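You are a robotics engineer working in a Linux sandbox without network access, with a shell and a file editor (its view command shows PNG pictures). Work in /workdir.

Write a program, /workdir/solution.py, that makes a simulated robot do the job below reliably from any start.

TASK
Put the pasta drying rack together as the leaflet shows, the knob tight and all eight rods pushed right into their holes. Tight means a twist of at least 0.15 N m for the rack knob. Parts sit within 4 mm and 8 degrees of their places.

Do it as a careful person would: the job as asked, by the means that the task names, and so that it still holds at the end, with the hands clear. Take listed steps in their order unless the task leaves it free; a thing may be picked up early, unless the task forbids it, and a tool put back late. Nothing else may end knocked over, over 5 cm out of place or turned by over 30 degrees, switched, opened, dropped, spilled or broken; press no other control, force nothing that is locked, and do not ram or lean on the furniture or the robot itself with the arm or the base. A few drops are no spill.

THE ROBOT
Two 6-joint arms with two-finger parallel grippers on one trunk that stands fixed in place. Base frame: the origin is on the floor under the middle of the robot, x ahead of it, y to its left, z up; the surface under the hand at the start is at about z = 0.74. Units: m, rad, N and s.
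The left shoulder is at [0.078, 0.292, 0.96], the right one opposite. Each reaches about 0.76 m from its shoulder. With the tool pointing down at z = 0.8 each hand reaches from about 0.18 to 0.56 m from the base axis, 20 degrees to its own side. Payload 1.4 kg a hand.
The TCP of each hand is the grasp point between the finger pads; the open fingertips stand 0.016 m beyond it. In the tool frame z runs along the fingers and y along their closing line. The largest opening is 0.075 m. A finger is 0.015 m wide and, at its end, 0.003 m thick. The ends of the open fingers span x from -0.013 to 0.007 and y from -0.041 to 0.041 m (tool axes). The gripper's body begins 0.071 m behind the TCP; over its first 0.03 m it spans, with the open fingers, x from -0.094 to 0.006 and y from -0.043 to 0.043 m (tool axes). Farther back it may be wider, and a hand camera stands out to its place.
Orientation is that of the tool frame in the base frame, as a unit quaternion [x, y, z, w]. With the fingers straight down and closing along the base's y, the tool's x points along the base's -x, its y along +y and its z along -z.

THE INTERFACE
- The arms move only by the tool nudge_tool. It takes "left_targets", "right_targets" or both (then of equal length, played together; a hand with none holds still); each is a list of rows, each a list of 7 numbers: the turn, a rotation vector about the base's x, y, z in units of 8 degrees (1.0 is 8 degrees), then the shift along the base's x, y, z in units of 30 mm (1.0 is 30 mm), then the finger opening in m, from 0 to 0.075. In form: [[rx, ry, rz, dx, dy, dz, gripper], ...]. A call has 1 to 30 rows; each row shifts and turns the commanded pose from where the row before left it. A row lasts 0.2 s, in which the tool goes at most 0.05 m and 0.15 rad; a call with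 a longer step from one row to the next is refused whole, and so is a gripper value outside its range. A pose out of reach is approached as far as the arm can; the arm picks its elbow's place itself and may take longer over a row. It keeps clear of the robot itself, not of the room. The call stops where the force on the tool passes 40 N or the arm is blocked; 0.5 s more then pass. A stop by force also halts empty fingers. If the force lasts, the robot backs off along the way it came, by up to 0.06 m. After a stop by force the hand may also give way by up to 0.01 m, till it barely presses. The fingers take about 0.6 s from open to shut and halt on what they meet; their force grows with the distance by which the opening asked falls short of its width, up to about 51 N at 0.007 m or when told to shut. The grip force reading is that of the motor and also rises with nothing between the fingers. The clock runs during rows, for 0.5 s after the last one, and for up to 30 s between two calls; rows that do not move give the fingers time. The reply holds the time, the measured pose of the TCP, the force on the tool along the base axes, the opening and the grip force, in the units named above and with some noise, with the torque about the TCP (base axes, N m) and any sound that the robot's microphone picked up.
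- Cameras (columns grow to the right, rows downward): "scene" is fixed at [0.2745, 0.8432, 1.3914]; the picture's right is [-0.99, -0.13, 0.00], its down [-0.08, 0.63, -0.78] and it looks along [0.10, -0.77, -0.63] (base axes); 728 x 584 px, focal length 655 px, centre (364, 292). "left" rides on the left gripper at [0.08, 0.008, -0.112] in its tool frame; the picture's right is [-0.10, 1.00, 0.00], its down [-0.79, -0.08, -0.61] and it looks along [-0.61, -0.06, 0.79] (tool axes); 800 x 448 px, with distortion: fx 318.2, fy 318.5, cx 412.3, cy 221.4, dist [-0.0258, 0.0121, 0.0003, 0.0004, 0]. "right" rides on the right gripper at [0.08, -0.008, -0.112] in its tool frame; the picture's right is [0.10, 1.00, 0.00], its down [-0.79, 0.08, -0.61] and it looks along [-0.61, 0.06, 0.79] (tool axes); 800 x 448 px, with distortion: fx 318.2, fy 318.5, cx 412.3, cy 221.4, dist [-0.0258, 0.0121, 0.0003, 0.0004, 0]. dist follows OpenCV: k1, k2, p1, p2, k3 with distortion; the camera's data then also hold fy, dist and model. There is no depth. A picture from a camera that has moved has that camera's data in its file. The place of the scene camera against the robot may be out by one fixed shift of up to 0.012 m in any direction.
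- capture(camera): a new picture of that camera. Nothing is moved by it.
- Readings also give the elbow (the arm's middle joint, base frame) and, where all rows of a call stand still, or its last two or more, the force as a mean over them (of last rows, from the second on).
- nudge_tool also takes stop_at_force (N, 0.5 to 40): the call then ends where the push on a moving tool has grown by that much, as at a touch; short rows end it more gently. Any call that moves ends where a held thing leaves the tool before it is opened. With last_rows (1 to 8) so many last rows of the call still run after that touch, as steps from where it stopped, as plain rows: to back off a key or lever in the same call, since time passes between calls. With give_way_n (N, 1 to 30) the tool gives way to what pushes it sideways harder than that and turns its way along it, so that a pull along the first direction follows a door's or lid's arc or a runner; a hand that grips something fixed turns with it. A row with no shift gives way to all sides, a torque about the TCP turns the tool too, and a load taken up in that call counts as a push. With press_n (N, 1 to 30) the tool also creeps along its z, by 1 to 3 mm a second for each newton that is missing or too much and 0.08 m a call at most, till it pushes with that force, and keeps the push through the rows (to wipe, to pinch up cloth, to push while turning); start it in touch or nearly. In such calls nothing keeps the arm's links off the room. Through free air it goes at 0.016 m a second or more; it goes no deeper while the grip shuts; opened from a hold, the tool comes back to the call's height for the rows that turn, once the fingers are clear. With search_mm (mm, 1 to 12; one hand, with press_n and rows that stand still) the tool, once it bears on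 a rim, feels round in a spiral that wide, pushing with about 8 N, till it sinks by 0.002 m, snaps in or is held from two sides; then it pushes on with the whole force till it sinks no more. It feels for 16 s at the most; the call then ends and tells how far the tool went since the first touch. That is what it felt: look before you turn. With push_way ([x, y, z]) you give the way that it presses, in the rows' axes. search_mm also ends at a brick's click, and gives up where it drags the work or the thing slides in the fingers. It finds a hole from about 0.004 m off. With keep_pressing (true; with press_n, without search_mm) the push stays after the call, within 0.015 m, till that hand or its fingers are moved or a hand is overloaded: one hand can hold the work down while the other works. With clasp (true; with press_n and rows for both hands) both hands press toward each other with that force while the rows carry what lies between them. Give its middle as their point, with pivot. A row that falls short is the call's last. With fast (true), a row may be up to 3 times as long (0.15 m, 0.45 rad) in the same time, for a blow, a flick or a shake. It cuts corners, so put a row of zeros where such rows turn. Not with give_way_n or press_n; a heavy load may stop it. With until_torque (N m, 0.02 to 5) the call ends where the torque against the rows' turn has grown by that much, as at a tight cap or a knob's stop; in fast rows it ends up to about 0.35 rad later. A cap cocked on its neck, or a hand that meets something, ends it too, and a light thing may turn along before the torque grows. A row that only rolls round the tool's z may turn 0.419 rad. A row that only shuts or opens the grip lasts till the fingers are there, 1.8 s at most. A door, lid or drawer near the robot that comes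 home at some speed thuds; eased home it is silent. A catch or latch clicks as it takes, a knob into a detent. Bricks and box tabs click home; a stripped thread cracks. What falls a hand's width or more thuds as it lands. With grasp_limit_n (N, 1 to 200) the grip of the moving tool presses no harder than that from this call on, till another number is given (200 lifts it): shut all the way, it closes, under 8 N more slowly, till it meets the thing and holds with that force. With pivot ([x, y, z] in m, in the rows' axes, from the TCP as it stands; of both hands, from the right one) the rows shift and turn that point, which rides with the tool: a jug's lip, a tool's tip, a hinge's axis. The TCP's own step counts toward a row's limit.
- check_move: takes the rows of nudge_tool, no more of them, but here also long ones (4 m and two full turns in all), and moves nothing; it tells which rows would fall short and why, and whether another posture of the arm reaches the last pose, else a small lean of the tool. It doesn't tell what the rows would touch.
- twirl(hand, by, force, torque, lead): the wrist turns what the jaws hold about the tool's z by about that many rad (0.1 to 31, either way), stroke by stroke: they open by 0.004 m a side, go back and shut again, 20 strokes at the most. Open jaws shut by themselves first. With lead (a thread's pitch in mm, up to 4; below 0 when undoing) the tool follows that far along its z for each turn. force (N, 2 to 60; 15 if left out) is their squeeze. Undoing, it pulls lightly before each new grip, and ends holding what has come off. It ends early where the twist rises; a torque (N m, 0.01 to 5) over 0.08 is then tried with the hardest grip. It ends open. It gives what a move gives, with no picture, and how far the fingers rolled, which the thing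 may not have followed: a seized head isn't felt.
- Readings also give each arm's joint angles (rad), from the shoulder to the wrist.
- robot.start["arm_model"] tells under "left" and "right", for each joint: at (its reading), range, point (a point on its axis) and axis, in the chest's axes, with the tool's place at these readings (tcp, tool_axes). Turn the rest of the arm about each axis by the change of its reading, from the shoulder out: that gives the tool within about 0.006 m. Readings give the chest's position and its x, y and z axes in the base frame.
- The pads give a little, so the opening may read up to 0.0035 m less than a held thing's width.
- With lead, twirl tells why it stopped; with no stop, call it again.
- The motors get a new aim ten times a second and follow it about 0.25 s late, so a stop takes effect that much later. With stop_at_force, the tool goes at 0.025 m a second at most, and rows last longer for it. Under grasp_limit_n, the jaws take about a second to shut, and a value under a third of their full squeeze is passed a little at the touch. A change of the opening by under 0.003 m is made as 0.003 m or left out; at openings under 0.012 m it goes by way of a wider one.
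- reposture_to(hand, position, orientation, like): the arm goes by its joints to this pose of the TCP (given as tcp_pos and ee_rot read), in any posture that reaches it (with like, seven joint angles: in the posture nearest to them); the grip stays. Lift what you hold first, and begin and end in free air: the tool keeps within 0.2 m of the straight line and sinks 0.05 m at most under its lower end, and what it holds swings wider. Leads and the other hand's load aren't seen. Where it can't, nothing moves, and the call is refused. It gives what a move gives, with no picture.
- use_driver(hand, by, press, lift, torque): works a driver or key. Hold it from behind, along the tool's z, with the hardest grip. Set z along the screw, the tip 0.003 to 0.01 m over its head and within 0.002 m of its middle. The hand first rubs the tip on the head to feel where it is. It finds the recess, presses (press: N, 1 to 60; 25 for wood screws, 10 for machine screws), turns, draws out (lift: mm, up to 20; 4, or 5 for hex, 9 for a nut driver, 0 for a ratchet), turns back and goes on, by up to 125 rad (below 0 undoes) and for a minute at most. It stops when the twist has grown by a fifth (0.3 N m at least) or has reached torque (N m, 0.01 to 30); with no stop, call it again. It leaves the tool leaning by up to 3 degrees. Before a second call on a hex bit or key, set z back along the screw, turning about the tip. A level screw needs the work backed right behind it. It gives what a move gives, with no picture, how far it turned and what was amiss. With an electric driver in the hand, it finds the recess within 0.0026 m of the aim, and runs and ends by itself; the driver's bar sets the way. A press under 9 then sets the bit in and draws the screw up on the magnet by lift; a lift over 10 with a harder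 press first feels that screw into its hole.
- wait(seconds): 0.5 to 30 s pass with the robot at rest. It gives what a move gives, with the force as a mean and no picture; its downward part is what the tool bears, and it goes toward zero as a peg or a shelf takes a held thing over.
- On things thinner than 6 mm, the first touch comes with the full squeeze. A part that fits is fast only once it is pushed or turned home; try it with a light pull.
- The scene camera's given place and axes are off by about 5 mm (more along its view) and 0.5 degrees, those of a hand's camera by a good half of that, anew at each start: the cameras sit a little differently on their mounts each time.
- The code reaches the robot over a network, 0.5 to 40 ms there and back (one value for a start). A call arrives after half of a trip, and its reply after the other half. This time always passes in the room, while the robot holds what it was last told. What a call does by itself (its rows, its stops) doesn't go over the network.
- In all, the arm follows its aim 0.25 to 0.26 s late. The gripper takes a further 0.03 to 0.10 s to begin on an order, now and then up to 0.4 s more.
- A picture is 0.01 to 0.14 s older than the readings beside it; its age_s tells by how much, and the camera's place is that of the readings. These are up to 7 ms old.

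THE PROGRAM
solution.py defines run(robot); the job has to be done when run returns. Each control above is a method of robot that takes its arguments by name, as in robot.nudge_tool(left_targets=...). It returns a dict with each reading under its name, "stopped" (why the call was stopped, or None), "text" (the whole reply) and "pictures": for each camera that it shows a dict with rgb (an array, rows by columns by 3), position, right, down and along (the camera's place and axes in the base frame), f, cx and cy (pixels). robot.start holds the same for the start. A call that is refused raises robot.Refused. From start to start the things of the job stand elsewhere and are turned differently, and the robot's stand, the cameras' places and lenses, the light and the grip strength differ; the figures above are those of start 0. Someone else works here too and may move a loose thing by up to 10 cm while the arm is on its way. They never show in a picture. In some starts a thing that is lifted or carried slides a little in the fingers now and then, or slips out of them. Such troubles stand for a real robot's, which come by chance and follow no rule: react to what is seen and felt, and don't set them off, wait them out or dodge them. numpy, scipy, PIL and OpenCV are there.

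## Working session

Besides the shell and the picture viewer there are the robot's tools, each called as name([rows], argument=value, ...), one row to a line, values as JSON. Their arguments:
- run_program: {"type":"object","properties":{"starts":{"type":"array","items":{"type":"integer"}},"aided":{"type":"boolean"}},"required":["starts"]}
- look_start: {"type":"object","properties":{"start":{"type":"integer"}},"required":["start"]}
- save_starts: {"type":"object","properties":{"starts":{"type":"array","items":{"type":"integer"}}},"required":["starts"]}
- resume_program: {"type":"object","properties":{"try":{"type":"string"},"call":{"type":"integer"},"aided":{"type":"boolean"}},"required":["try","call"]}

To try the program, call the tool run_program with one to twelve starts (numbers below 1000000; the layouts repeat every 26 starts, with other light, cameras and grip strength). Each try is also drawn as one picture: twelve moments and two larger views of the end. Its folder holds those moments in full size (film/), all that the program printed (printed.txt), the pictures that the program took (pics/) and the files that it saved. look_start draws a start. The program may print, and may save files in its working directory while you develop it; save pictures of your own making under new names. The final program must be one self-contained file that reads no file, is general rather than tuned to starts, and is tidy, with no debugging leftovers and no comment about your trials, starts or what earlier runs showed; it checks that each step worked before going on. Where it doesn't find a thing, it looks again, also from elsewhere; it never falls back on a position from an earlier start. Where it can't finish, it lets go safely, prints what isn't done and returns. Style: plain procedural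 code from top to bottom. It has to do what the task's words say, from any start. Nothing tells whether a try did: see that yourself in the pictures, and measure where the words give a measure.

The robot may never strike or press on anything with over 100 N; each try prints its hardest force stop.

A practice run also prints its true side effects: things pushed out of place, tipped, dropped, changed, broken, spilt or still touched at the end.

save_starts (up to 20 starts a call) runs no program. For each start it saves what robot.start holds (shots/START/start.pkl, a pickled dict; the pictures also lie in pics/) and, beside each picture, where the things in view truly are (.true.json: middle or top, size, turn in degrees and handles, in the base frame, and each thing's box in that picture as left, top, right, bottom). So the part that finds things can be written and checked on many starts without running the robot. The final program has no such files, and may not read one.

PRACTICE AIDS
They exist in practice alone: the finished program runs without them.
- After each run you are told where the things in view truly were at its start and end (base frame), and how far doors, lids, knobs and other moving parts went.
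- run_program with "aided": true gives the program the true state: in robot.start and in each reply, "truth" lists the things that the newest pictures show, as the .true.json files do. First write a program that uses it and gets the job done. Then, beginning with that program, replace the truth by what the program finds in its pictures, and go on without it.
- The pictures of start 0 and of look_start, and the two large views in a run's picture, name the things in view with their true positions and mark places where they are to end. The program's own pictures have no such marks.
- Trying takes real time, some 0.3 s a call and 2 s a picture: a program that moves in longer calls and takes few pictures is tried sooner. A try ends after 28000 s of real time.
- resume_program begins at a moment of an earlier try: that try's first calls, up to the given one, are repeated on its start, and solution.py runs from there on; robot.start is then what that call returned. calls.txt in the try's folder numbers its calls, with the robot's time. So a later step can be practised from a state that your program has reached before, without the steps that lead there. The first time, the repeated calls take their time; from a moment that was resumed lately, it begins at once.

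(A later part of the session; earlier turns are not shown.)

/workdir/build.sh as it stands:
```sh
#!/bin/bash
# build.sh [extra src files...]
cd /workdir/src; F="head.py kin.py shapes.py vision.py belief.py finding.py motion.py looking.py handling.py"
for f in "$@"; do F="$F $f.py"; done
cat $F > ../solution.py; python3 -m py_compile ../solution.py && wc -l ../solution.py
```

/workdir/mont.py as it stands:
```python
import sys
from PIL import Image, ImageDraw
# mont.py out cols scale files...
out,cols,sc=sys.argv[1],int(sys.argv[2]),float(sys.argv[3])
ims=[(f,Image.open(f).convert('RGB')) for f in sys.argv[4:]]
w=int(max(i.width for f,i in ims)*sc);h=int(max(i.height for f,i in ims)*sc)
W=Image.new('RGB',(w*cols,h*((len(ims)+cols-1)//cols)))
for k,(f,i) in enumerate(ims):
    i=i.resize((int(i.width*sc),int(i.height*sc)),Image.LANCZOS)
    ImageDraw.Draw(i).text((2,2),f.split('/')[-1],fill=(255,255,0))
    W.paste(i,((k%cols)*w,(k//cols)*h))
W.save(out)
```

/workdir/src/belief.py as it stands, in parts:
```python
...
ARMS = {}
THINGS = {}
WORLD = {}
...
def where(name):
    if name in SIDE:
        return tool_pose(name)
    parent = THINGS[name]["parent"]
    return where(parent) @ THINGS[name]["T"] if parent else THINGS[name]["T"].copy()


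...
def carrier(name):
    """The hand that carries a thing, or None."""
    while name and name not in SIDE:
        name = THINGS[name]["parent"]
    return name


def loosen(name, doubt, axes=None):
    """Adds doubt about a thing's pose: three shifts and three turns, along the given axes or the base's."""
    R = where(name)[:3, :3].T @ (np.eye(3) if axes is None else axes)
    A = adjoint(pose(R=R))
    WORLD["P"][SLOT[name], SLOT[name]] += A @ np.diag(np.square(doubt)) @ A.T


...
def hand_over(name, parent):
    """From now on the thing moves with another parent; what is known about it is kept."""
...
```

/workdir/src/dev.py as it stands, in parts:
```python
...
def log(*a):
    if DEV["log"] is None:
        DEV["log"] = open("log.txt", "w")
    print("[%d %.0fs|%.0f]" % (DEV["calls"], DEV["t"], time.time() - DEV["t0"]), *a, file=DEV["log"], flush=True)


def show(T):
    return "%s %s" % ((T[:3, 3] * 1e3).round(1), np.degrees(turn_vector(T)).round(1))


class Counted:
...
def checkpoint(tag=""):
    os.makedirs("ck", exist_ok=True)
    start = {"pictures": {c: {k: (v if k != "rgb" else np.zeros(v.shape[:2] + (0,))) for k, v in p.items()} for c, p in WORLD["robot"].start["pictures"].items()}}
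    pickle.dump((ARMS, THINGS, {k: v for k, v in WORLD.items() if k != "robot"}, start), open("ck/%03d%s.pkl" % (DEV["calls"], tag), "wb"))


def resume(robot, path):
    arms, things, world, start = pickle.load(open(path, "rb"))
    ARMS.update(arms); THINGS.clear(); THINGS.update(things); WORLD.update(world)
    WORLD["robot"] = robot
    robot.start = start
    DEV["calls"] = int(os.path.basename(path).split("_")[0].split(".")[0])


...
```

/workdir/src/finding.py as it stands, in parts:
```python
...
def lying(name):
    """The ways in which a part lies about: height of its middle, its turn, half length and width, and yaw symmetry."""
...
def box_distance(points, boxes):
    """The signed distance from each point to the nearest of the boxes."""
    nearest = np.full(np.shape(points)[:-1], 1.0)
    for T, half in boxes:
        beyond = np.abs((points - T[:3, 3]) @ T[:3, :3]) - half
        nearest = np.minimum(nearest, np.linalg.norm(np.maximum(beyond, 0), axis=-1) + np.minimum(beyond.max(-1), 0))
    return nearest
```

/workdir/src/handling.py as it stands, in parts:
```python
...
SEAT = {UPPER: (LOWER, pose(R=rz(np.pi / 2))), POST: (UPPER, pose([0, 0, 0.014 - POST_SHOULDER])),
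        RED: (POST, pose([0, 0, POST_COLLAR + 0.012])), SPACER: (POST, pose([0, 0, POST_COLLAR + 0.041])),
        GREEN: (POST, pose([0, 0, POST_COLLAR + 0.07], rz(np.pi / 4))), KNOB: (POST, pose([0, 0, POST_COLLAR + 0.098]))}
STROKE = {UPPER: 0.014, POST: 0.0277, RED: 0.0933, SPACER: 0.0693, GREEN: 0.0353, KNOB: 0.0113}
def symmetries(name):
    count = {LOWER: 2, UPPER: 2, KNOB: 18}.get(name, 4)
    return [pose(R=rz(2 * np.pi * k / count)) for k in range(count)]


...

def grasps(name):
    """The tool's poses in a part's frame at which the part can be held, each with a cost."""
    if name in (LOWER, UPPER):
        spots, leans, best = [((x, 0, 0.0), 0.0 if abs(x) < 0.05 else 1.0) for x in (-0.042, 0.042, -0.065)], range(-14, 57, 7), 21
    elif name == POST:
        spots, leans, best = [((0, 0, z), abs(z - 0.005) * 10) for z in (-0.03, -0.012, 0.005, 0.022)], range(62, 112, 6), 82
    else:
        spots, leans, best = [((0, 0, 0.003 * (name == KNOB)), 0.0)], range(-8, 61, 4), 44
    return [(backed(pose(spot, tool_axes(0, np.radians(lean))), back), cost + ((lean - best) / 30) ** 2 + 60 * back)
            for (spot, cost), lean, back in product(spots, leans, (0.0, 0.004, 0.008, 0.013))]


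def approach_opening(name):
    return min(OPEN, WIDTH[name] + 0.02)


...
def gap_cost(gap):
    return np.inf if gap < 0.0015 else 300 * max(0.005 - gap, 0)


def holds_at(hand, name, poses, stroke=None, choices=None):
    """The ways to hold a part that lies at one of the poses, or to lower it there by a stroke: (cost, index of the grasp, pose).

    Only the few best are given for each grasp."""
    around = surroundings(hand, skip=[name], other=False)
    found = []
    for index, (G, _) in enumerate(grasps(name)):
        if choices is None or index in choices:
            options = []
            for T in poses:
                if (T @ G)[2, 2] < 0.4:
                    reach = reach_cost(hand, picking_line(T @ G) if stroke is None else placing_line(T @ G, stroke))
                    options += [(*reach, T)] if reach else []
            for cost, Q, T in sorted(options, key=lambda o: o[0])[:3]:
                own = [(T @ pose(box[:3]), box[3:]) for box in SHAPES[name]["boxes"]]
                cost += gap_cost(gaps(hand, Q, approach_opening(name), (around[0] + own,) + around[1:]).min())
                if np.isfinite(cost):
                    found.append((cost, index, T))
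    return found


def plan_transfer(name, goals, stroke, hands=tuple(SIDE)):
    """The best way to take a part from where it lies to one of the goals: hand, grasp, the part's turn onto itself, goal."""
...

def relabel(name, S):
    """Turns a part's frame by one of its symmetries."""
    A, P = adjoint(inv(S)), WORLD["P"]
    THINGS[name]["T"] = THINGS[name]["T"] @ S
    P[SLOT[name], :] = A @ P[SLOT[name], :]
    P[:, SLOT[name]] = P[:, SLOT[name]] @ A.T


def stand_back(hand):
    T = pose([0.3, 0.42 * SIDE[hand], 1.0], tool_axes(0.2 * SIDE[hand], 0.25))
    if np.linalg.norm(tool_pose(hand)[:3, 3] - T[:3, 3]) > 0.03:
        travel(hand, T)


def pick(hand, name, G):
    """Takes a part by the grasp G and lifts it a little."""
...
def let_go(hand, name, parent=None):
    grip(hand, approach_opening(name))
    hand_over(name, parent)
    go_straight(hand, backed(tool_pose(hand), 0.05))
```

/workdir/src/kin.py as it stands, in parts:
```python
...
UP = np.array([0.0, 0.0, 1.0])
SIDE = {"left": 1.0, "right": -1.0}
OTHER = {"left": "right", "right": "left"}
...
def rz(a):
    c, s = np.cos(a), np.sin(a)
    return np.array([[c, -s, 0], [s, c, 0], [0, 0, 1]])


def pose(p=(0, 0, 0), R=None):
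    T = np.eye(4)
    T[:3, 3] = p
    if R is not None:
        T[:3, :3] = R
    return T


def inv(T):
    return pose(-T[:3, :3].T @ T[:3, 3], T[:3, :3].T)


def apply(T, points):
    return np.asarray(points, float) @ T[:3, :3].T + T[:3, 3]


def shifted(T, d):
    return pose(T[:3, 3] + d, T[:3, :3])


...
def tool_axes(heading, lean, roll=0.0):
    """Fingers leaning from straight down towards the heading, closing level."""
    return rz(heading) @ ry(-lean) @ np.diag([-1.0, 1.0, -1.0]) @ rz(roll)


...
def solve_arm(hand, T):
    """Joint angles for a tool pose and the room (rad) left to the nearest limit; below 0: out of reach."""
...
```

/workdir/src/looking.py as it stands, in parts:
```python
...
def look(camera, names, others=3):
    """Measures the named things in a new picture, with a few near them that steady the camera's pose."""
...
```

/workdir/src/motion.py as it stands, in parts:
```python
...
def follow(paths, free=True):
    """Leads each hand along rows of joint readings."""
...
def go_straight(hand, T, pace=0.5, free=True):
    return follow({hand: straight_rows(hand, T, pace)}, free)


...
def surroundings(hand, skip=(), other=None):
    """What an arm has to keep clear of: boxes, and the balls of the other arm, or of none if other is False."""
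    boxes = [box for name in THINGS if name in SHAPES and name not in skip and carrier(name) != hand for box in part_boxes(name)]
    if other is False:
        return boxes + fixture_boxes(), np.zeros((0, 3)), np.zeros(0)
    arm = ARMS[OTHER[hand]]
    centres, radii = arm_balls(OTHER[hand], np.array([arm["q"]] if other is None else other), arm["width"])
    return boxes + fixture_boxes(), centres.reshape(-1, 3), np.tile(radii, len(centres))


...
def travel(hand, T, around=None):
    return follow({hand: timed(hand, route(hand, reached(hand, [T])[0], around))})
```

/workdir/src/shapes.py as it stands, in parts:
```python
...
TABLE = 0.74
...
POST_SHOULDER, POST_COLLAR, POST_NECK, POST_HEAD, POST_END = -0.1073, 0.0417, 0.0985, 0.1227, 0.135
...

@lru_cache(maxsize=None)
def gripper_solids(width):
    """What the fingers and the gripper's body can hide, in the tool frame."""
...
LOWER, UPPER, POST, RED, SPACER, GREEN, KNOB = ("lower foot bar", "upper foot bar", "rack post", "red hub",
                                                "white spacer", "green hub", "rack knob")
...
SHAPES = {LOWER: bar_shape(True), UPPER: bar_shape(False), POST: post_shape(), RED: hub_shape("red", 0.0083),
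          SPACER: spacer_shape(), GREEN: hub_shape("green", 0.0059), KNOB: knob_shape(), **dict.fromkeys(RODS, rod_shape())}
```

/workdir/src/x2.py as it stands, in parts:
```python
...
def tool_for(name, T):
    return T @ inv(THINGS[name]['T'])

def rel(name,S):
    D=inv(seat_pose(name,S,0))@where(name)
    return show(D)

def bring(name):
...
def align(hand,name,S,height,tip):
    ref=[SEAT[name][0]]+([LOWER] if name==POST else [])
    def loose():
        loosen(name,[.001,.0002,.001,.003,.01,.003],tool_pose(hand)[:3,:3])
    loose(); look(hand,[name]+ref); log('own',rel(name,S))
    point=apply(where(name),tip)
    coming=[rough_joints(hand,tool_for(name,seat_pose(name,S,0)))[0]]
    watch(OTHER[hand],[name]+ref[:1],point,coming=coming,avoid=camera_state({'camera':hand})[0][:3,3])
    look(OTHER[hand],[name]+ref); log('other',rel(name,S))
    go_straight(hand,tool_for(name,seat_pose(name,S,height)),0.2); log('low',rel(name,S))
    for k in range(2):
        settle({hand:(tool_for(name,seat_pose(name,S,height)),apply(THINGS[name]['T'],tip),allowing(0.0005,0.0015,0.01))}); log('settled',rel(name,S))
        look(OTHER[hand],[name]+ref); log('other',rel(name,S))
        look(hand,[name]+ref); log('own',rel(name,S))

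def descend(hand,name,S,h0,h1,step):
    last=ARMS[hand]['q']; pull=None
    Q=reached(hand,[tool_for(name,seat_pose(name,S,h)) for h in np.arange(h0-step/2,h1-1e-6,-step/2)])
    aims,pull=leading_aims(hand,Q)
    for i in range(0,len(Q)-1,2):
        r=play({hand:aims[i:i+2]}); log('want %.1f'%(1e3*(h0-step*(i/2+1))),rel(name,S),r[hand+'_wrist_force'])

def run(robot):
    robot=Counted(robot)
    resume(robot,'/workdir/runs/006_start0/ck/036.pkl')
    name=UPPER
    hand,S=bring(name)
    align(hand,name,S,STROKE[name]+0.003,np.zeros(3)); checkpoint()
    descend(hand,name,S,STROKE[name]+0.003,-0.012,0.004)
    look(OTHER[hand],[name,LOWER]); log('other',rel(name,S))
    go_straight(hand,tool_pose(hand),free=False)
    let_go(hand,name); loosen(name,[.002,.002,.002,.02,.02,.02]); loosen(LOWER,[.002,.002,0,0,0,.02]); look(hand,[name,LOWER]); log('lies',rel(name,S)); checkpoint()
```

```bash
cd /workdir && cat runs/007_start0/log.txt; ls runs/007_start0/ov; head -3 runs/007_start0/calls.txt; tail -2 runs/007_start0/calls.txt
```

```text
[36 0s|42] plan 0.7996664047241211 (np.float64(0.6087161254186958), 'left', '[-44.9   0.    7.5] [  0. 159.   0.]')
[36 0s|42] route right to [ 290. -429.  999.] 0.0s 47 gap 28
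[37 61s|45] route left to [247.  78. 810.] 0.0s 39 gap 6
[39 64s|47] measure left 0.1s UP 0.98/5.3 LO 0.92/5.7 r4 0.87/6.0 r3 0.73/6.1
[41 67s|49] settle ['left'] [np.float64(0.8)] -> 0.8 in 0 [ 0.8  0.8 -0.1]
[44 70s|52] measure left 0.2s UP 0.97/0.8 LO 0.95/1.3 r4 0.74/1.5 KN 0.91/1.5
[44 70s|52] in hand [-0.1  1.2  0.1] [ 0.1 -0.1 -0.1]
[44 70s|53] route left to [379.  68. 790.] 0.1s 22 gap 5
[46 73s|56] measure left 0.2s UP 0.98/0.1 LO 0.98/0.4 RE 0.97/0.9 r4 0.90/0.7 r3 0.88/0.8
[46 73s|56] own [-0.1  0.1 32.6] [ 0.4  0.2 -0.2]
[46 73s|56] route right to [362. -50. 865.] 0.0s 53 gap 25
[48 76s|62] measure right 0.1s UP 0.95/1.7 LO 0.91/1.9 KN 0.87/2.1 RE 0.91/2.3 PO 0.92/2.3
[48 76s|62] other [ 0.3  0.3 32.6] [ 0.6  0.1 -0.2]
[49 78s|63] low [ 0.4  0.2 17.8] [-0.3 -0.3  0.1]
[53 81s|66] settle ['left'] [np.float64(1.3)] -> 0.9 in 4 [ 0.  -0.2  0.1]
[53 81s|66] settled [-0.2  0.1 16.9] [-0.3 -0.3 -0.1]
[54 81s|67] measure right 0.1s UP 0.98/0.7 LO 0.92/0.3 KN 0.87/0.2 RE 0.93/0.3 PO 0.90/0.3
[54 81s|67] other [-0.4  0.4 16.6] [-0.3 -0.2 -0. ]
[55 81s|68] measure left 0.1s UP 0.98/0.1 LO 0.94/0.3 RE 0.96/0.5 r4 0.90/0.9 r3 0.86/0.8
[55 81s|69] own [-0.5  0.6 16.5] [-0.3 -0.2  0.1]
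[59 85s|71] settle ['left'] [np.float64(1.7)] -> 1.0 in 4 [ 0.  -0.3  0.4]
[59 85s|71] settled [-0.3  0.2 16.6] [-0.3 -0.2 -0.1]
[60 85s|72] measure right 0.1s UP 0.98/0.5 LO 0.93/0.1 KN 0.90/0.1 RE 0.94/0.2 PO 0.91/0.2
[60 85s|72] other [-0.1  0.6 16.8] [-0.3 -0.3 -0. ]
[61 85s|74] measure left 0.2s UP 0.97/0.1 LO 0.92/0.3 RE 0.95/0.4 r4 0.92/0.4 r3 0.85/0.5
[61 85s|74] own [ 0.   0.6 17. ] [-0.3 -0.3 -0. ]
[62 86s|75] want 13.0 [-0.4  0.8 13.4] [0.1 0.  0. ] [-0.9, 1.8, -0.2]
[63 87s|76] want 9.0 [-0.4  0.4  9.2] [ 0.   0.2 -0. ] [-0.9, 1.4, -1.2]
[64 88s|77] want 5.0 [0.1 0.  5.3] [0.  0.2 0. ] [1.0, 0.0, 0.1]
[65 89s|78] want 1.0 [-0.3 -0.   0.3] [-0.   0.3  0. ] [0.8, -0.3, 0.0]
[66 90s|79] want -3.0 [ 0.5  0.2 -0.1] [0.  0.1 0. ] [0.1, 1.1, 3.1]
[67 91s|80] want -7.0 [ 0.4  0.2 -0.2] [0.  0.1 0. ] [-0.6, 1.3, 5.3]
[68 92s|80] want -11.0 [ 0.4  0.2 -0.2] [0.  0.1 0. ] [-2.3, 1.8, 7.1]
[69 92s|82] measure right 0.1s UP 0.96/0.4 LO 0.97/0.1 KN 0.90/0.1 RE 0.92/0.1 PO 0.90/0.2
[69 92s|82] other [ 0.5  0.4 -0.1] [0.1 0.  0.1]
[73 96s|85] measure left 0.3s UP 0.95/1.0 LO 0.93/0.6 RE 0.97/0.7 KN 0.89/0.7 r4 0.92/0.6
[73 96s|85] lies [-0.1  0.3  0.3] [ 0.1  0.1 -0. ]
039_left.jpg
044_left.jpg
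046_left.jpg
048_right.jpg
054_right.jpg
055_left.jpg
060_right.jpg
061_left.jpg
069_right.jpg
073_left.jpg
1 8.4 s nudge_tool
2 8.4 s capture
3 11.2 s nudge_tool
72 95.5 s nudge_tool
73 95.5 s capture
```

```bash
cd /workdir && python3 - <<'EOF'
s=open('src/x2.py').read()
s=s[:s.index('def run(')].replace("for k in range(2):","for k in range(1):")
s=s.replace("ref=[SEAT[name][0]]+([LOWER] if name==POST else [])","ref=[SEAT[name][0]]+([LOWER] if name==POST else [])")
open('src/xlib.py','w').write(s)
EOF
cat > src/x3.py <<'EOF'
def run(robot):
    robot=Counted(robot)
    resume(robot,'/workdir/runs/007_start0/ck/073.pkl')
    hand_over(UPPER,LOWER)
    name=POST
    hand,S=bring(name)
    align(hand,name,S,STROKE[name]+0.003,np.array([0,0,-POST_END])); checkpoint()
    descend(hand,name,S,STROKE[name]+0.003,-0.016,0.004)
    look(OTHER[hand],[name,UPPER,LOWER]); log('other',rel(name,S)); checkpoint()
    follow({hand:[ARMS[hand]['q']]},False)
    let_go(hand,name); loosen(name,[.002,.002,.002,.02,.02,.02]); loosen(LOWER,[.002,.002,0,0,0,.02]); look(OTHER[hand],[name,UPPER,LOWER]); log('lies',rel(name,S)); look(hand,[name]); log('lies',rel(name,S)); checkpoint()
EOF
./build.sh dev xlib x3
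```

```text
1709 ../solution.py
```

resume_program(try="007_start0", call=73)

```text
start 0: the program crashed; ended at 96 s after 0 calls; force stops 0; side effects: none; picture: runs/008_start0/film.png
truly, at the start (base frame, m): lower foot bar middle [0.451, 0.032, 0.754], turned -89.0 degrees; upper foot bar middle [0.254, -0.001, 0.754], turned 103.0 degrees; rack post middle [0.493, 0.236, 0.753], turned -76.0 degrees; red hub middle [0.571, 0.059, 0.752], turned -180.0 degrees; white spacer middle [0.557, -0.266, 0.757], turned 160.0 degrees; green hub middle [0.369, 0.117, 0.752], turned 152.0 degrees; drying rod middle [0.384, 0.4, 0.759], turned -77.0 degrees; drying rod middle [0.425, 0.41, 0.759], turned -77.0 degrees; drying rod middle [0.466, 0.42, 0.759], turned -77.0 degrees; drying rod middle [0.507, 0.429, 0.759], turned -77.0 degrees; drying rod middle [0.336, -0.217, 0.759], turned -86.0 degrees; drying rod middle [0.378, -0.214, 0.759], turned -86.0 degrees; drying rod middle [0.421, -0.211, 0.759], turned -86.0 degrees; drying rod middle [0.463, -0.209, 0.759], turned -86.0 degrees; rack knob middle [0.573, -0.055, 0.756], turned -94.0 degrees; rod rest middle [0.4, -0.213, 0.75], turned -86.0 degrees
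truly, at the end (base frame, m): lower foot bar middle [0.406, 0.027, 0.754], turned -135.0 degrees; upper foot bar middle [0.407, 0.027, 0.754], turned 135.0 degrees; rack post middle [0.493, 0.236, 0.753], turned -76.0 degrees; red hub middle [0.571, 0.059, 0.752], turned -180.0 degrees; white spacer middle [0.557, -0.266, 0.757], turned 160.0 degrees; green hub middle [0.3, -0.389, 0.752], turned 163.0 degrees; drying rod middle [0.384, 0.4, 0.759], turned -77.0 degrees; drying rod middle [0.425, 0.41, 0.759], turned -77.0 degrees; drying rod middle [0.466, 0.42, 0.759], turned -77.0 degrees; drying rod middle [0.507, 0.429, 0.759], turned -77.0 degrees; drying rod middle [0.336, -0.217, 0.759], turned -86.0 degrees; drying rod middle [0.463, -0.209, 0.759], turned -86.0 degrees; rack knob middle [0.573, -0.055, 0.756], turned -94.0 degrees; rod rest middle [0.4, -0.213, 0.75], turned -86.0 degrees; rod rest middle [0.445, 0.415, 0.75], turned -77.0 degrees; leaflet middle [0.751, -0.07, 0.873], turned -98.0 degrees
Traceback (most recent call last):
  File "solution.py", line 1704, in run
    hand,S=bring(name)
           ~~~~~^^^^^^
  File "solution.py", line 1670, in bring
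    _,hand,G,S,goal=plan
    ^^^^^^^^^^^^^^^
TypeError: cannot unpack non-iterable NoneType object
```

```bash
cd /workdir && cat runs/008_start0/log.txt; ls runs/008_start0/ov
```

```text
[73 0s|30] plan 0.2404177188873291 None
ls: cannot access 'runs/008_start0/ov': No such file or directory
```

```bash
cd /workdir && cat >> tmp/lib.py <<'EOF'
def load_ck(path):
    arms,things,world,start=pickle.load(open(path,'rb'))
    ARMS.update(arms);THINGS.clear();THINGS.update(things);WORLD.update(world);WORLD['robot']=types.SimpleNamespace(start=start)
EOF
cat > tmp/p2.py <<'EOF'
exec(open('/workdir/tmp/lib.py').read())
for lean in (-28,-20,-14,-8,0,8,15):
    rs=np.arange(.1,.8,.005)
    ok=[r for r in rs if solve_arm('left',pose([.06+r,.3,.76],tool_axes(0,np.radians(lean))))[1]>.04 and solve_arm('left',pose([.06+r,.3,.81],tool_axes(0,np.radians(lean))))[1]>.04]
    o=[]
    for sw in (0,25,45):
      for z in (.87,.895):
        k=[r for r in rs if all(solve_arm('left',pose([.06+r,.3,zz],tool_axes(np.radians(sw),np.radians(lean+90))))[1]>.08 for zz in (z,z+.046))]
        o.append((sw,z,round(float(k[0]),2) if k else None))
    print(lean,'pick %.3f..%.3f'%(ok[0],ok[-1]),'place from',o)
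load_ck('runs/007_start0/ck/073.pkl')
G=grasps(POST)
pk=holds_at('left',POST,[where(POST)@S for S in symmetries(POST)])
f=lambda i:(round(np.degrees(np.arctan2(G[i][0][0,2],-G[i][0][2,2]))),(G[i][0][:3,3]*1e3).round().tolist())
print([(round(c,1),f(i)) for c,i,T in pk][::3])
pl=holds_at('left',POST,[where(UPPER)@SEAT[POST][1]@S for S in symmetries(POST)],STROKE[POST])
print([(round(c,1),f(i)) for c,i,T in pl][::3])
EOF
OMP_NUM_THREADS=1 python3 tmp/p2.py
```

```text
-28 pick 0.100..0.340 place from [(0, 0.87, 0.3), (0, 0.895, 0.28), (25, 0.87, 0.14), (25, 0.895, 0.14), (45, 0.87, 0.15), (45, 0.895, 0.15)]
-20 pick 0.100..0.385 place from [(0, 0.87, 0.34), (0, 0.895, 0.32), (25, 0.87, 0.31), (25, 0.895, 0.15), (45, 0.87, 0.18), (45, 0.895, 0.18)]
-14 pick 0.100..0.415 place from [(0, 0.87, 0.35), (0, 0.895, 0.35), (25, 0.87, 0.32), (25, 0.895, 0.16), (45, 0.87, 0.2), (45, 0.895, 0.2)]
-8 pick 0.100..0.445 place from [(0, 0.87, 0.43), (0, 0.895, 0.37), (25, 0.87, 0.39), (25, 0.895, 0.33), (45, 0.87, 0.22), (45, 0.895, 0.22)]
0 pick 0.100..0.480 place from [(0, 0.87, 0.54), (0, 0.895, 0.51), (25, 0.87, 0.51), (25, 0.895, 0.48), (45, 0.87, 0.47), (45, 0.895, 0.44)]
8 pick 0.100..0.515 place from [(0, 0.87, 0.61), (0, 0.895, 0.59), (25, 0.87, 0.6), (25, 0.895, 0.58), (45, 0.87, 0.59), (45, 0.895, 0.57)]
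15 pick 0.125..0.545 place from [(0, 0.87, 0.66), (0, 0.895, 0.65), (25, 0.87, 0.65), (25, 0.895, 0.64), (45, 0.87, 0.64), (45, 0.895, 0.64)]
[(np.float64(0.4), (86, [-8.0, 0.0, -29.0])), (np.float64(0.1), (92, [-13.0, 0.0, -30.0])), (np.float64(1.1), (104, [-4.0, 0.0, -31.0])), (np.float64(1.1), (110, [-4.0, 0.0, -31.0])), (np.float64(0.6), (86, [-8.0, 0.0, -11.0])), (np.float64(0.1), (92, [-13.0, 0.0, -12.0])), (np.float64(0.1), (104, [-8.0, 0.0, -14.0])), (np.float64(0.1), (110, [-8.0, 0.0, -15.0])), (np.float64(0.2), (92, [-13.0, 0.0, 5.0])), (np.float64(0.1), (104, [-8.0, 0.0, 3.0])), (np.float64(0.1), (110, [-12.0, 0.0, 1.0])), (np.float64(0.2), (98, [-8.0, 0.0, 21.0])), (np.float64(0.1), (104, [-13.0, 0.0, 19.0]))]
[(np.float64(0.0), (62, [0.0, 0.0, -30.0])), (np.float64(0.0), (62, [-11.0, 0.0, -24.0])), (np.float64(0.0), (68, [-7.0, 0.0, -27.0])), (np.float64(0.1), (74, [-4.0, 0.0, -29.0])), (np.float64(0.0), (62, [0.0, 0.0, -12.0])), (np.float64(0.0), (62, [-11.0, 0.0, -6.0])), (np.float64(0.0), (68, [-7.0, 0.0, -9.0])), (np.float64(0.1), (74, [-4.0, 0.0, -11.0])), (np.float64(0.3), (80, [0.0, 0.0, -12.0])), (np.float64(0.4), (80, [-13.0, 0.0, -10.0])), (np.float64(0.0), (62, [-7.0, 0.0, 9.0])), (np.float64(0.0), (68, [-4.0, 0.0, 6.0])), (np.float64(0.1), (74, [0.0, 0.0, 5.0])), (np.float64(0.1), (74, [-12.0, 0.0, 9.0])), (np.float64(0.1), (80, [-8.0, 0.0, 6.0])), (np.float64(0.0), (62, [-4.0, 0.0, 24.0])), (np.float64(0.0), (68, [0.0, 0.0, 22.0])), (np.float64(0.0), (68, [-12.0, 0.0, 27.0])), (np.float64(0.1), (74, [-8.0, 0.0, 24.0])), (np.float64(0.1), (80, [-4.0, 0.0, 23.0]))]
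```

```bash
cd /workdir && python3 - <<'EOF'
p='/workdir/src/handling.py'; s=open(p).read()
s=s.replace("def grasps(name):","@lru_cache(maxsize=None)\ndef grasps(name):")
s=s.replace('''def relabel(name, S):''','''def inside_table(points):
    """How far points lie within the stretch of table on which things were found."""
    return -(points[..., :2] @ WORLD["table"][:, :2].T + WORLD["table"][:, 2]).max(-1)


def foot_boxes(site):
    return [(site @ pose(R=rz(a)), SHAPES[LOWER]["boxes"][0, 3:]) for a in (0, np.pi / 2)]


def free_places(name, count):
    """Poses in which a part could be put down clear of everything, each with a cost."""
    height, R, _, _, period = lying(name)[-1]
    boxes = surroundings(None, skip=[name], other=False)[0] + (foot_boxes(WORLD["site"]) if "site" in WORLD else [])
    chance, balls = WORLD["chance"], SHAPES[name]["balls"]
    spots = chance.uniform([0.24, -0.52, TABLE + height], [0.68, 0.52, TABLE + height], (8 * count, 3))
    poses = [pose(spot, rz(chance.uniform(0, period)) @ R) for spot in spots[inside_table(spots) > 0.022]]
    gap = (box_distance(np.array([apply(T, balls[:, :3]) for T in poses]), boxes) - balls[:, 3]).min(1)
    far = [np.linalg.norm(T[:3, 3] - where(name)[:3, 3]) for T in poses]
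    return sorted([(2 * d + 40 * max(0.04 - g, 0), T) for T, g, d in zip(poses, gap, far) if g > 0.018], key=lambda o: o[0])[:count]


def best_grasps(name, found, count):
    """Of the ways to hold a part, the cost of each of the few best grasps."""
    costs = {}
    for cost, index, _ in sorted(found, key=lambda o: o[0] + grasps(name)[o[1]][1]):
        if len(costs) < count:
            costs.setdefault(index, cost + grasps(name)[index][1])
    return costs


def plan_detour(name, goals, stroke):
    """A place on the table to which a part can be taken, and from which it can be taken on to one of the goals."""
    firsts = {hand: best_grasps(name, holds_at(hand, name, [where(name) @ S for S in symmetries(name)]), 8) for hand in SIDE}
    lasts = {hand: best_grasps(name, holds_at(hand, name, goals, stroke), 8) for hand in SIDE}
    best = (np.inf, None)
    for cost, T in free_places(name, 600):
        if cost < best[0] - 0.5:
            poses = [T @ S for S in symmetries(name)]
            for grips, lowering in ((lasts, None), (firsts, 0.02)):
                if cost < best[0]:
                    cost += min([more + grips[hand][index] for hand in SIDE if grips[hand]
                                 for more, index, _ in holds_at(hand, name, poses, lowering, grips[hand])], default=np.inf)
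            best = min(best, (cost, T), key=lambda b: b[0])
    return best[1]


def relabel(name, S):''')
s=s.replace('''    around = surroundings(hand, skip=[name], other=False)
    found = []
''','''    around, found = None, []
''').replace('''                own = [(T @ pose(box[:3]), box[3:]) for box in SHAPES[name]["boxes"]]
''','''                around = around or surroundings(hand, skip=[name], other=False)
                own = [(T @ pose(box[:3]), box[3:]) for box in SHAPES[name]["boxes"]]
''')
open(p,'w').write(s)
p='/workdir/src/motion.py'; s=open(p).read()
s=s.replace("name not in skip and carrier(name) != hand for","name not in skip and (carrier(name) or \"\") != hand for")
open(p,'w').write(s)
s=open('src/xlib.py').read()
s=s.replace('''    _,hand,G,S,goal=plan
''','''    if plan is None:
        t0=time.time(); T=plan_detour(name,goals,STROKE[name]); log('detour',time.time()-t0,show(T))
        shift(name,T)
        plan=plan_transfer(name,goals,STROKE[name]); log('plan',time.time()-t0,plan and (plan[0],plan[1],show(plan[2])))
    _,hand,G,S,goal=plan
''')
s+='''
def shift(name,goal):
    plan=plan_transfer(name,[goal@S for S in symmetries(name)],0.02); log('plan',plan and (plan[0],plan[1],show(plan[2])))
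    _,hand,G,S,goal=plan
    relabel(name,S); stand_back(OTHER[hand]); pick(hand,name,G)
    travel(hand,tool_for(name,shifted(goal,0.035*UP)))
    look(hand,[name]); log('in hand',show(THINGS[name]['T']@G))
    go_straight(hand,tool_for(name,shifted(goal,-0.001*UP)),0.25,False); log('put',show(inv(goal)@where(name)))
    let_go(hand,name); loosen(name,[.002,.002,.002,.02,.02,.02]); look(hand,[name]); log('lies',show(inv(goal)@where(name))); checkpoint()
'''
open('src/xlib.py','w').write(s)
EOF
cat > tmp/p2.py <<'EOF'
exec(open('/workdir/tmp/lib.py').read())
load_ck('runs/007_start0/ck/073.pkl')
t0=time.time(); T=plan_detour(POST,[where(UPPER)@SEAT[POST][1]@S for S in symmetries(POST)],STROKE[POST]); print(time.time()-t0,T)
EOF
OMP_NUM_THREADS=1 python3 tmp/p2.py; ./build.sh dev xlib x3
```

```text
3.4729163646698 None
1769 ../solution.py
```

resume_program(try="007_start0", call=73)

```text
start 0: the program crashed; ended at 96 s after 0 calls; force stops 0; side effects: none; picture: runs/009_start0/film.png
truly, at the start (base frame, m): lower foot bar middle [0.451, 0.032, 0.754], turned -89.0 degrees; upper foot bar middle [0.254, -0.001, 0.754], turned 103.0 degrees; rack post middle [0.493, 0.236, 0.753], turned -76.0 degrees; red hub middle [0.571, 0.059, 0.752], turned -180.0 degrees; white spacer middle [0.557, -0.266, 0.757], turned 160.0 degrees; green hub middle [0.369, 0.117, 0.752], turned 152.0 degrees; drying rod middle [0.384, 0.4, 0.759], turned -77.0 degrees; drying rod middle [0.425, 0.41, 0.759], turned -77.0 degrees; drying rod middle [0.466, 0.42, 0.759], turned -77.0 degrees; drying rod middle [0.507, 0.429, 0.759], turned -77.0 degrees; drying rod middle [0.336, -0.217, 0.759], turned -86.0 degrees; drying rod middle [0.378, -0.214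, 0.759], turned -86.0 degrees; drying rod middle [0.421, -0.211, 0.759], turned -86.0 degrees; drying rod middle [0.463, -0.209, 0.759], turned -86.0 degrees; rack knob middle [0.573, -0.055, 0.756], turned -94.0 degrees; rod rest middle [0.4, -0.213, 0.75], turned -86.0 degrees
truly, at the end (base frame, m): lower foot bar middle [0.406, 0.027, 0.754], turned -135.0 degrees; upper foot bar middle [0.407, 0.027, 0.754], turned 135.0 degrees; rack post middle [0.493, 0.236, 0.753], turned -76.0 degrees; red hub middle [0.571, 0.059, 0.752], turned -180.0 degrees; white spacer middle [0.557, -0.266, 0.757], turned 160.0 degrees; green hub middle [0.3, -0.389, 0.752], turned 163.0 degrees; drying rod middle [0.384, 0.4, 0.759], turned -77.0 degrees; drying rod middle [0.425, 0.41, 0.759], turned -77.0 degrees; drying rod middle [0.466, 0.42, 0.759], turned -77.0 degrees; drying rod middle [0.507, 0.429, 0.759], turned -77.0 degrees; drying rod middle [0.336, -0.217, 0.759], turned -86.0 degrees; drying rod middle [0.463, -0.209, 0.759], turned -86.0 degrees; rack knob middle [0.573, -0.055, 0.756], turned -94.0 degrees; rod rest middle [0.4, -0.213, 0.75], turned -86.0 degrees; rod rest middle [0.445, 0.415, 0.75], turned -77.0 degrees; leaflet middle [0.751, -0.07, 0.873], turned -98.0 degrees
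Traceback (most recent call last):
  File "solution.py", line 1764, in run
    hand,S=bring(name)
           ~~~~~^^^^^^
  File "solution.py", line 1718, in bring
    t0=time.time(); T=plan_detour(name,goals,STROKE[name]); log('detour',time.time()-t0,show(T))
                                                                                        ~~~~^^^
  File "solution.py", line 1628, in show
    return "%s %s" % ((T[:3, 3] * 1e3).round(1), np.degrees(turn_vector(T)).round(1))
                       ~^^^^^^^
TypeError: 'NoneType' object is not subscriptable
```

```bash
cd /workdir && cat runs/009_start0/log.txt; ls runs/009_start0/ov
```

```text
[73 0s|1] plan 0.23570752143859863 None
ls: cannot access 'runs/009_start0/ov': No such file or directory
```

```bash
cd /workdir && python3 - <<'EOF'
p='/workdir/src/handling.py'; s=open(p).read()
a=s.index('@lru_cache(maxsize=None)\ndef grasps'); b=s.index('def approach_opening')
s=s[:a]+'''@lru_cache(maxsize=None)
def grasps(name):
    """The tool's poses in a part's frame at which the part can be taken off the table, each with a cost."""
    if name in (LOWER, UPPER):
        spots, leans, best = [(-0.042, 0), (0.042, 0), (-0.065, 1)], range(-14, 57, 7), 21
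    elif name == POST:
        spots, leans, best = [(-0.03, 0.4), (-0.012, 0.1), (0.005, 0), (0.022, 0.1)], range(-30, 41, 5), -10
    else:
        spots, leans, best = [(0, 0), (-0.015 if name in (RED, GREEN) else -0.006, 0.7)], range(-8, 61, 4), 44
    height, R = lying(name)[-1][:2]
    found = []
    for (x, cost), lean in product(spots, np.radians(leans)):
        rise = max(0.016 * np.cos(lean) + 0.006 * abs(np.sin(lean)) + 0.0035 - height, 0.003 * (name == KNOB))
        found.append((pose(R=R.T) @ pose([x, 0, rise], tool_axes(0, lean)), cost + ((np.degrees(lean) - best) / 30) ** 2))
    return found


'''+s[b:]
s=s.replace("return np.inf if gap < 0.0015 else 300 * max(0.005 - gap, 0)","return np.inf if gap < 0.0015 else 300 * max(0.003 - gap, 0)")
open(p,'w').write(s)
EOF
OMP_NUM_THREADS=1 python3 tmp/p2.py
```

```text
1.9462077617645264 [[ 0.    -0.326  0.945  0.415]
 [ 0.     0.945  0.326  0.25 ]
 [-1.     0.     0.     0.753]
 [ 0.     0.     0.     1.   ]]
```

```bash
cd /workdir && ./build.sh dev xlib x3
```

```text
1773 ../solution.py
```

resume_program(try="007_start0", call=73)

```text
start 0: the program ran to its end; ended at 147 s after 45 calls; force stops 0; side effects: none; picture: runs/010_start0/film.png
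truly, at the start (base frame, m): lower foot bar middle [0.451, 0.032, 0.754], turned -89.0 degrees; upper foot bar middle [0.254, -0.001, 0.754], turned 103.0 degrees; rack post middle [0.493, 0.236, 0.753], turned -76.0 degrees; red hub middle [0.571, 0.059, 0.752], turned -180.0 degrees; white spacer middle [0.557, -0.266, 0.757], turned 160.0 degrees; green hub middle [0.369, 0.117, 0.752], turned 152.0 degrees; drying rod middle [0.384, 0.4, 0.759], turned -77.0 degrees; drying rod middle [0.425, 0.41, 0.759], turned -77.0 degrees; drying rod middle [0.466, 0.42, 0.759], turned -77.0 degrees; drying rod middle [0.507, 0.429, 0.759], turned -77.0 degrees; drying rod middle [0.336, -0.217, 0.759], turned -86.0 degrees; drying rod middle [0.378, -0.214, 0.759], turned -86.0 degrees; drying rod middle [0.421, -0.211, 0.759], turned -86.0 degrees; drying rod middle [0.463, -0.209, 0.759], turned -86.0 degrees; rack knob middle [0.573, -0.055, 0.756], turned -94.0 degrees; rod rest middle [0.4, -0.213, 0.75], turned -86.0 degrees
truly, at the end (base frame, m): lower foot bar middle [0.416, 0.02, 0.754], turned -135.0 degrees; upper foot bar middle [0.416, 0.02, 0.754], turned 135.0 degrees; rack post middle [0.415, 0.02, 0.876], turned -135.0 degrees; red hub middle [0.571, 0.059, 0.752], turned -180.0 degrees; white spacer middle [0.557, -0.266, 0.757], turned 160.0 degrees; green hub middle [0.3, -0.389, 0.752], turned 163.0 degrees; drying rod middle [0.384, 0.4, 0.759], turned -77.0 degrees; drying rod middle [0.425, 0.41, 0.759], turned -77.0 degrees; drying rod middle [0.466, 0.42, 0.759], turned -77.0 degrees; drying rod middle [0.507, 0.429, 0.759], turned -77.0 degrees; rack knob middle [0.573, -0.055, 0.756], turned -94.0 degrees; rod rest middle [0.4, -0.213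, 0.75], turned -86.0 degrees; leaflet middle [0.751, -0.07, 0.873], turned -98.0 degrees; rod rest middle [0.445, 0.415, 0.75], turned -77.0 degrees
```

```bash
cd /workdir && cat runs/010_start0/log.txt; ls runs/010_start0/ov
```

```text
[73 0s|1] plan 0.10848402976989746 None
[73 0s|3] detour 1.9002227783203125 [415.2 250.2 753. ] [-14.9  89.1  14.9]
[73 0s|3] plan (np.float64(0.44919637455541817), 'left', '[-7.  0.  5.] [ 0. 85.  0.]')
[73 0s|3] route right to [ 292. -428. 1000.] 0.0s 54 gap 30
[74 101s|6] route left to [493. 240. 817.] 0.1s 42 gap 26
[76 104s|9] measure left 0.1s PO 0.94/0.5 r7 0.86/0.8 LO 0.92/0.8 r6 0.91/0.8
[78 107s|12] settle ['left'] [np.float64(0.2)] -> 0.2 in 0 [-0.1  0.1 -0.1]
[80 109s|14] route left to [412. 250. 796.] 0.0s 21 gap 33
[82 110s|17] measure left 0.1s PO 0.88/1.1 r8 0.89/0.9 r7 0.89/0.8 LO 0.98/0.5
[82 110s|17] in hand [ 0.8  0.6 -1. ] [-0. -0.  0.]
[83 112s|19] put [-0.3  1.6 -2. ] [-0.3  0.3  0.3]
[86 115s|22] measure left 0.1s PO 0.95/1.1 r8 0.85/0.3 r7 0.84/0.3 UP 0.85/0.3
[86 115s|22] lies [-1.6  1.6 -1.7] [-0.4  0.2  0.2]
[86 115s|22] plan 21.6896710395813 (np.float64(0.4037618864823425), 'left', '[-7.3  0.   5. ] [  0. 100.   0.]')
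[86 115s|22] route left to [419. 252. 822.] 0.0s 19 gap 26
[88 116s|24] measure left 0.1s PO 0.95/1.0 r8 0.90/1.5 r7 0.93/1.4 r6 0.90/1.4
[90 119s|27] settle ['left'] [np.float64(0.7)] -> 0.7 in 0 [ 0.5 -0.9 -0.1]
[93 122s|30] measure left 0.1s PO 0.83/2.5 r8 0.90/0.4 r7 0.92/0.5 r6 0.80/0.6
[93 122s|30] in hand [-0.6  0.9 -0.5] [ 0.2 -0.5 -0.2]
[93 122s|31] route left to [416.  33. 909.] 0.3s 70 gap 19
[95 126s|37] measure left 0.0s PO 0.51/0.0
[95 126s|37] own [-2.1 -0.2 40.1] [-0.6  1.1 -0.1]
[95 126s|37] route right to [372. -12. 849.] 0.0s 57 gap 25
[97 130s|43] measure right 0.1s PO 0.96/4.3 UP 0.96/0.5 LO 0.96/0.6 KN 0.65/0.7 RE 0.96/0.7 r8 0.88/0.9
[97 130s|43] other [ 1.   0.3 43.2] [-0.8  0.7 -0.5]
[98 131s|44] low [ 0.  -0.2 30.6] [-0.   0.1  0. ]
[99 132s|44] settle ['left'] [np.float64(1.1)] -> 0.9 in 1 [0.4 0.1 0.1]
[99 132s|44] settled [-0.  -0.1 30.6] [-0.   0.1  0.1]
[100 132s|45] measure right 0.1s PO 0.90/0.6 UP 0.95/0.1 LO 0.97/0.0 KN 0.70/0.1 RE 0.94/0.0 r8 0.82/0.1
[100 132s|45] other [ 0.2 -0.4 31. ] [-0.1  0.1  0. ]
[101 132s|47] measure left 0.0s PO 0.50/0.0 GR 0.51/0.0
[101 132s|47] own [ 0.2 -0.4 31. ] [-0.1  0.1  0. ]
[102 133s|48] want 26.7 [-0.  -0.3 26.7] [ 0.   0.1 -0.1] [-0.3, -0.7, 1.5]
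[103 134s|49] want 22.7 [ 0.5 -0.5 23.7] [ 0.1 -0.2 -0.2] [0.4, -0.6, 0.6]
[104 135s|50] want 18.7 [ 0.4 -0.8 20. ] [ 0.1 -0.2 -0.3] [0.3, -1.3, 1.5]
[105 136s|51] want 14.7 [ 0.6 -0.7 15.1] [ 0.  -0.1 -0.3] [-0.4, -1.3, 0.9]
[106 137s|52] want 10.7 [ 0.1 -0.8 12. ] [ 0.1 -0.3 -0.3] [0.5, -0.9, 1.2]
[107 138s|54] want 6.7 [ 0.4 -0.8 11.7] [ 0.2 -0.9 -0.3] [-2.9, 1.3, 4.3]
[108 139s|55] want 2.7 [ 1.4 -0.6 11.3] [ 0.3 -1.5 -0.3] [-1.6, 1.7, 3.5]
[109 140s|57] want -1.3 [ 2.8 -0.5 11.1] [ 0.5 -2.3 -0.4] [-2.7, 1.3, 3.6]
[110 141s|58] want -5.3 [ 3.9 -0.7 11. ] [ 0.6 -3.1 -0.5] [-2.2, 0.4, 4.6]
[111 142s|59] want -9.3 [ 4.8 -0.8 10.7] [ 0.6 -3.7 -0.6] [-3.0, 2.4, 4.9]
[112 143s|61] want -13.3 [ 6.1 -0.7 10.4] [ 0.8 -4.7 -0.6] [-4.9, 2.7, 7.2]
[113 143s|62] measure right 0.2s PO 0.43/0.0 UP 0.37/0.1 LO 0.24/0.1 KN 0.56/0.1 RE 0.95/0.1 r8 0.86/0.1
[113 143s|62] other [ 6.1 -0.7 10.4] [ 0.8 -4.7 -0.6]
[117 146s|66] measure right 0.2s PO 0.33/0.0 UP 0.49/0.1 LO 0.24/0.1 KN 0.64/0.2 RE 0.95/0.1 r8 0.85/0.1
[117 146s|66] lies [ 6.9 -1.1 13.3] [ 0.9 -5.4 -0.7]
[118 146s|67] measure left 0.0s PO 0.41/0.0
[118 146s|67] lies [ 6.9 -1.1 13.3] [ 0.9 -5.4 -0.7]
076_left.jpg
082_left.jpg
086_left.jpg
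088_left.jpg
093_left.jpg
095_left.jpg
097_right.jpg
100_right.jpg
101_left.jpg
113_right.jpg
117_right.jpg
118_left.jpg
```

```bash
cd /workdir && python3 mont.py tmp/a.png 2 0.5 runs/010_start0/ov/095_left.jpg runs/010_start0/ov/100_right.jpg runs/010_start0/ov/113_right.jpg runs/010_start0/ov/117_right.jpg
```

```text
(no output)
```

View /workdir/tmp/a.png

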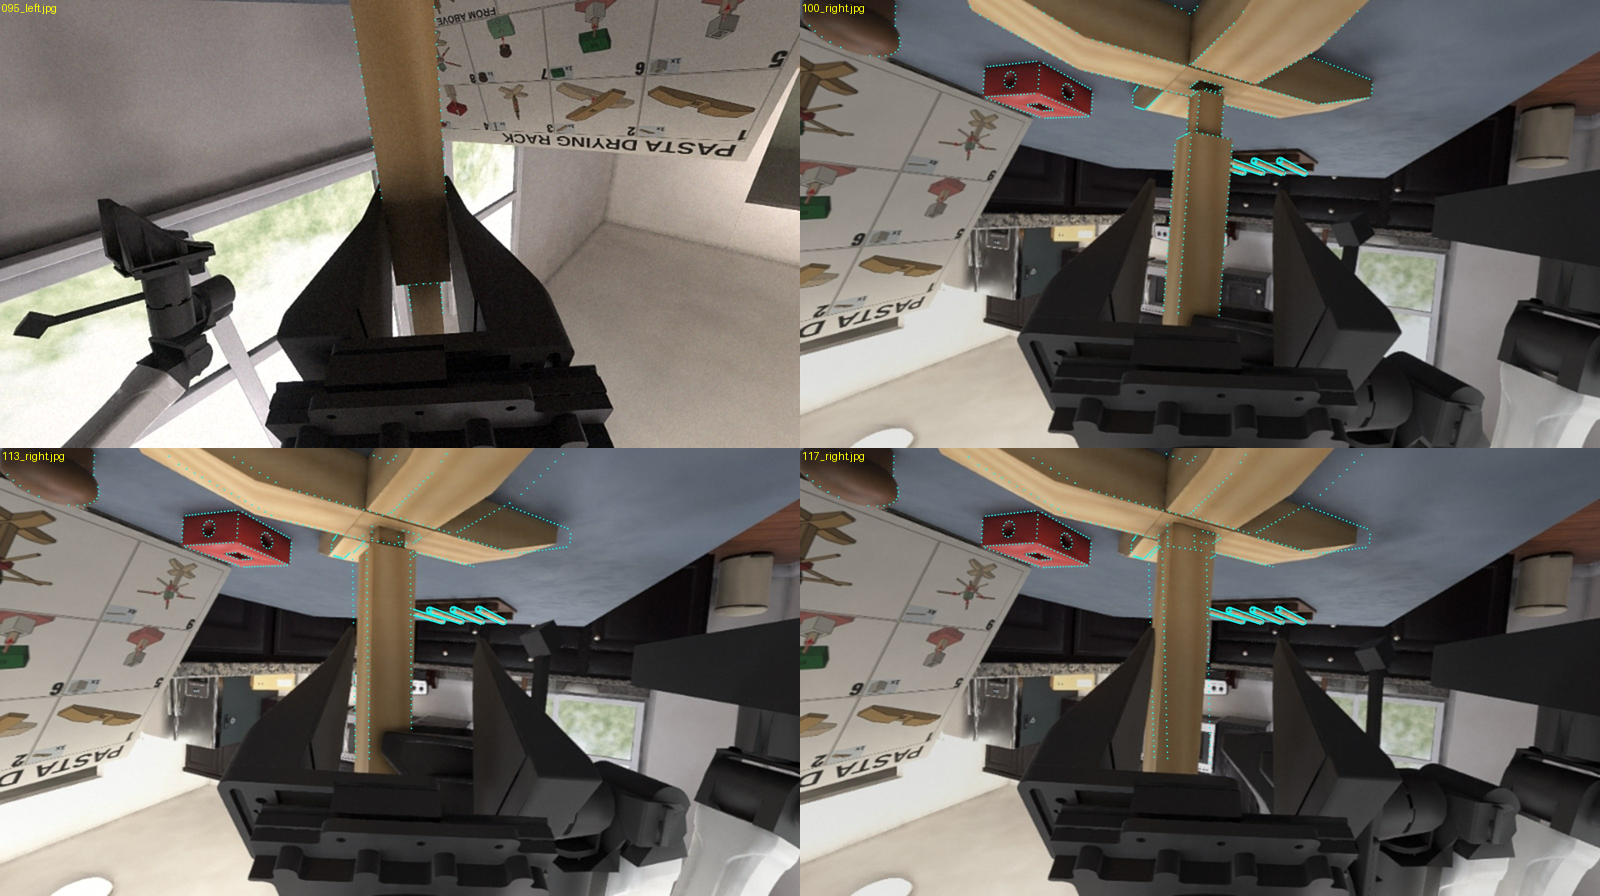

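```bash
cd /workdir && ls runs/010_start0/film runs/010_start0/pics | tr '\n' ' '; python3 - <<'EOF'
import cv2,numpy as np,glob
f=sorted(glob.glob('runs/010_start0/pics/*right.png')); print(f)
ims=[cv2.resize(cv2.imread(x)[20:200,280:520],None,fx=2.2,fy=2.2,interpolation=cv2.INTER_CUBIC) for x in f[-3:]]
cv2.imwrite('tmp/a.png',np.hstack(ims))
EOF
```

```text
runs/010_start0/film: 00_95s.png 01_101s.png 02_101s.png 03_107s.png 04_112s.png 05_119s.png 06_119s.png 07_126s.png 08_133s.png 09_141s.png 10_141s.png 11_147s.png  runs/010_start0/pics: 091_left.json 091_left.png 095_left.json 095_left.png 102_left.json 102_left.png 107_left.json 107_left.png 109_left.json 109_left.png 115_left.json 115_left.png 118_left.json 118_left.png 120_right.json 120_right.png 123_right.json 123_right.png 124_left.json 124_left.png 138_right.json 138_right.png 142_right.json 142_right.png 143_left.json 143_left.png ['runs/010_start0/pics/120_right.png', 'runs/010_start0/pics/123_right.png', 'runs/010_start0/pics/138_right.png', 'runs/010_start0/pics/142_right.png']
```

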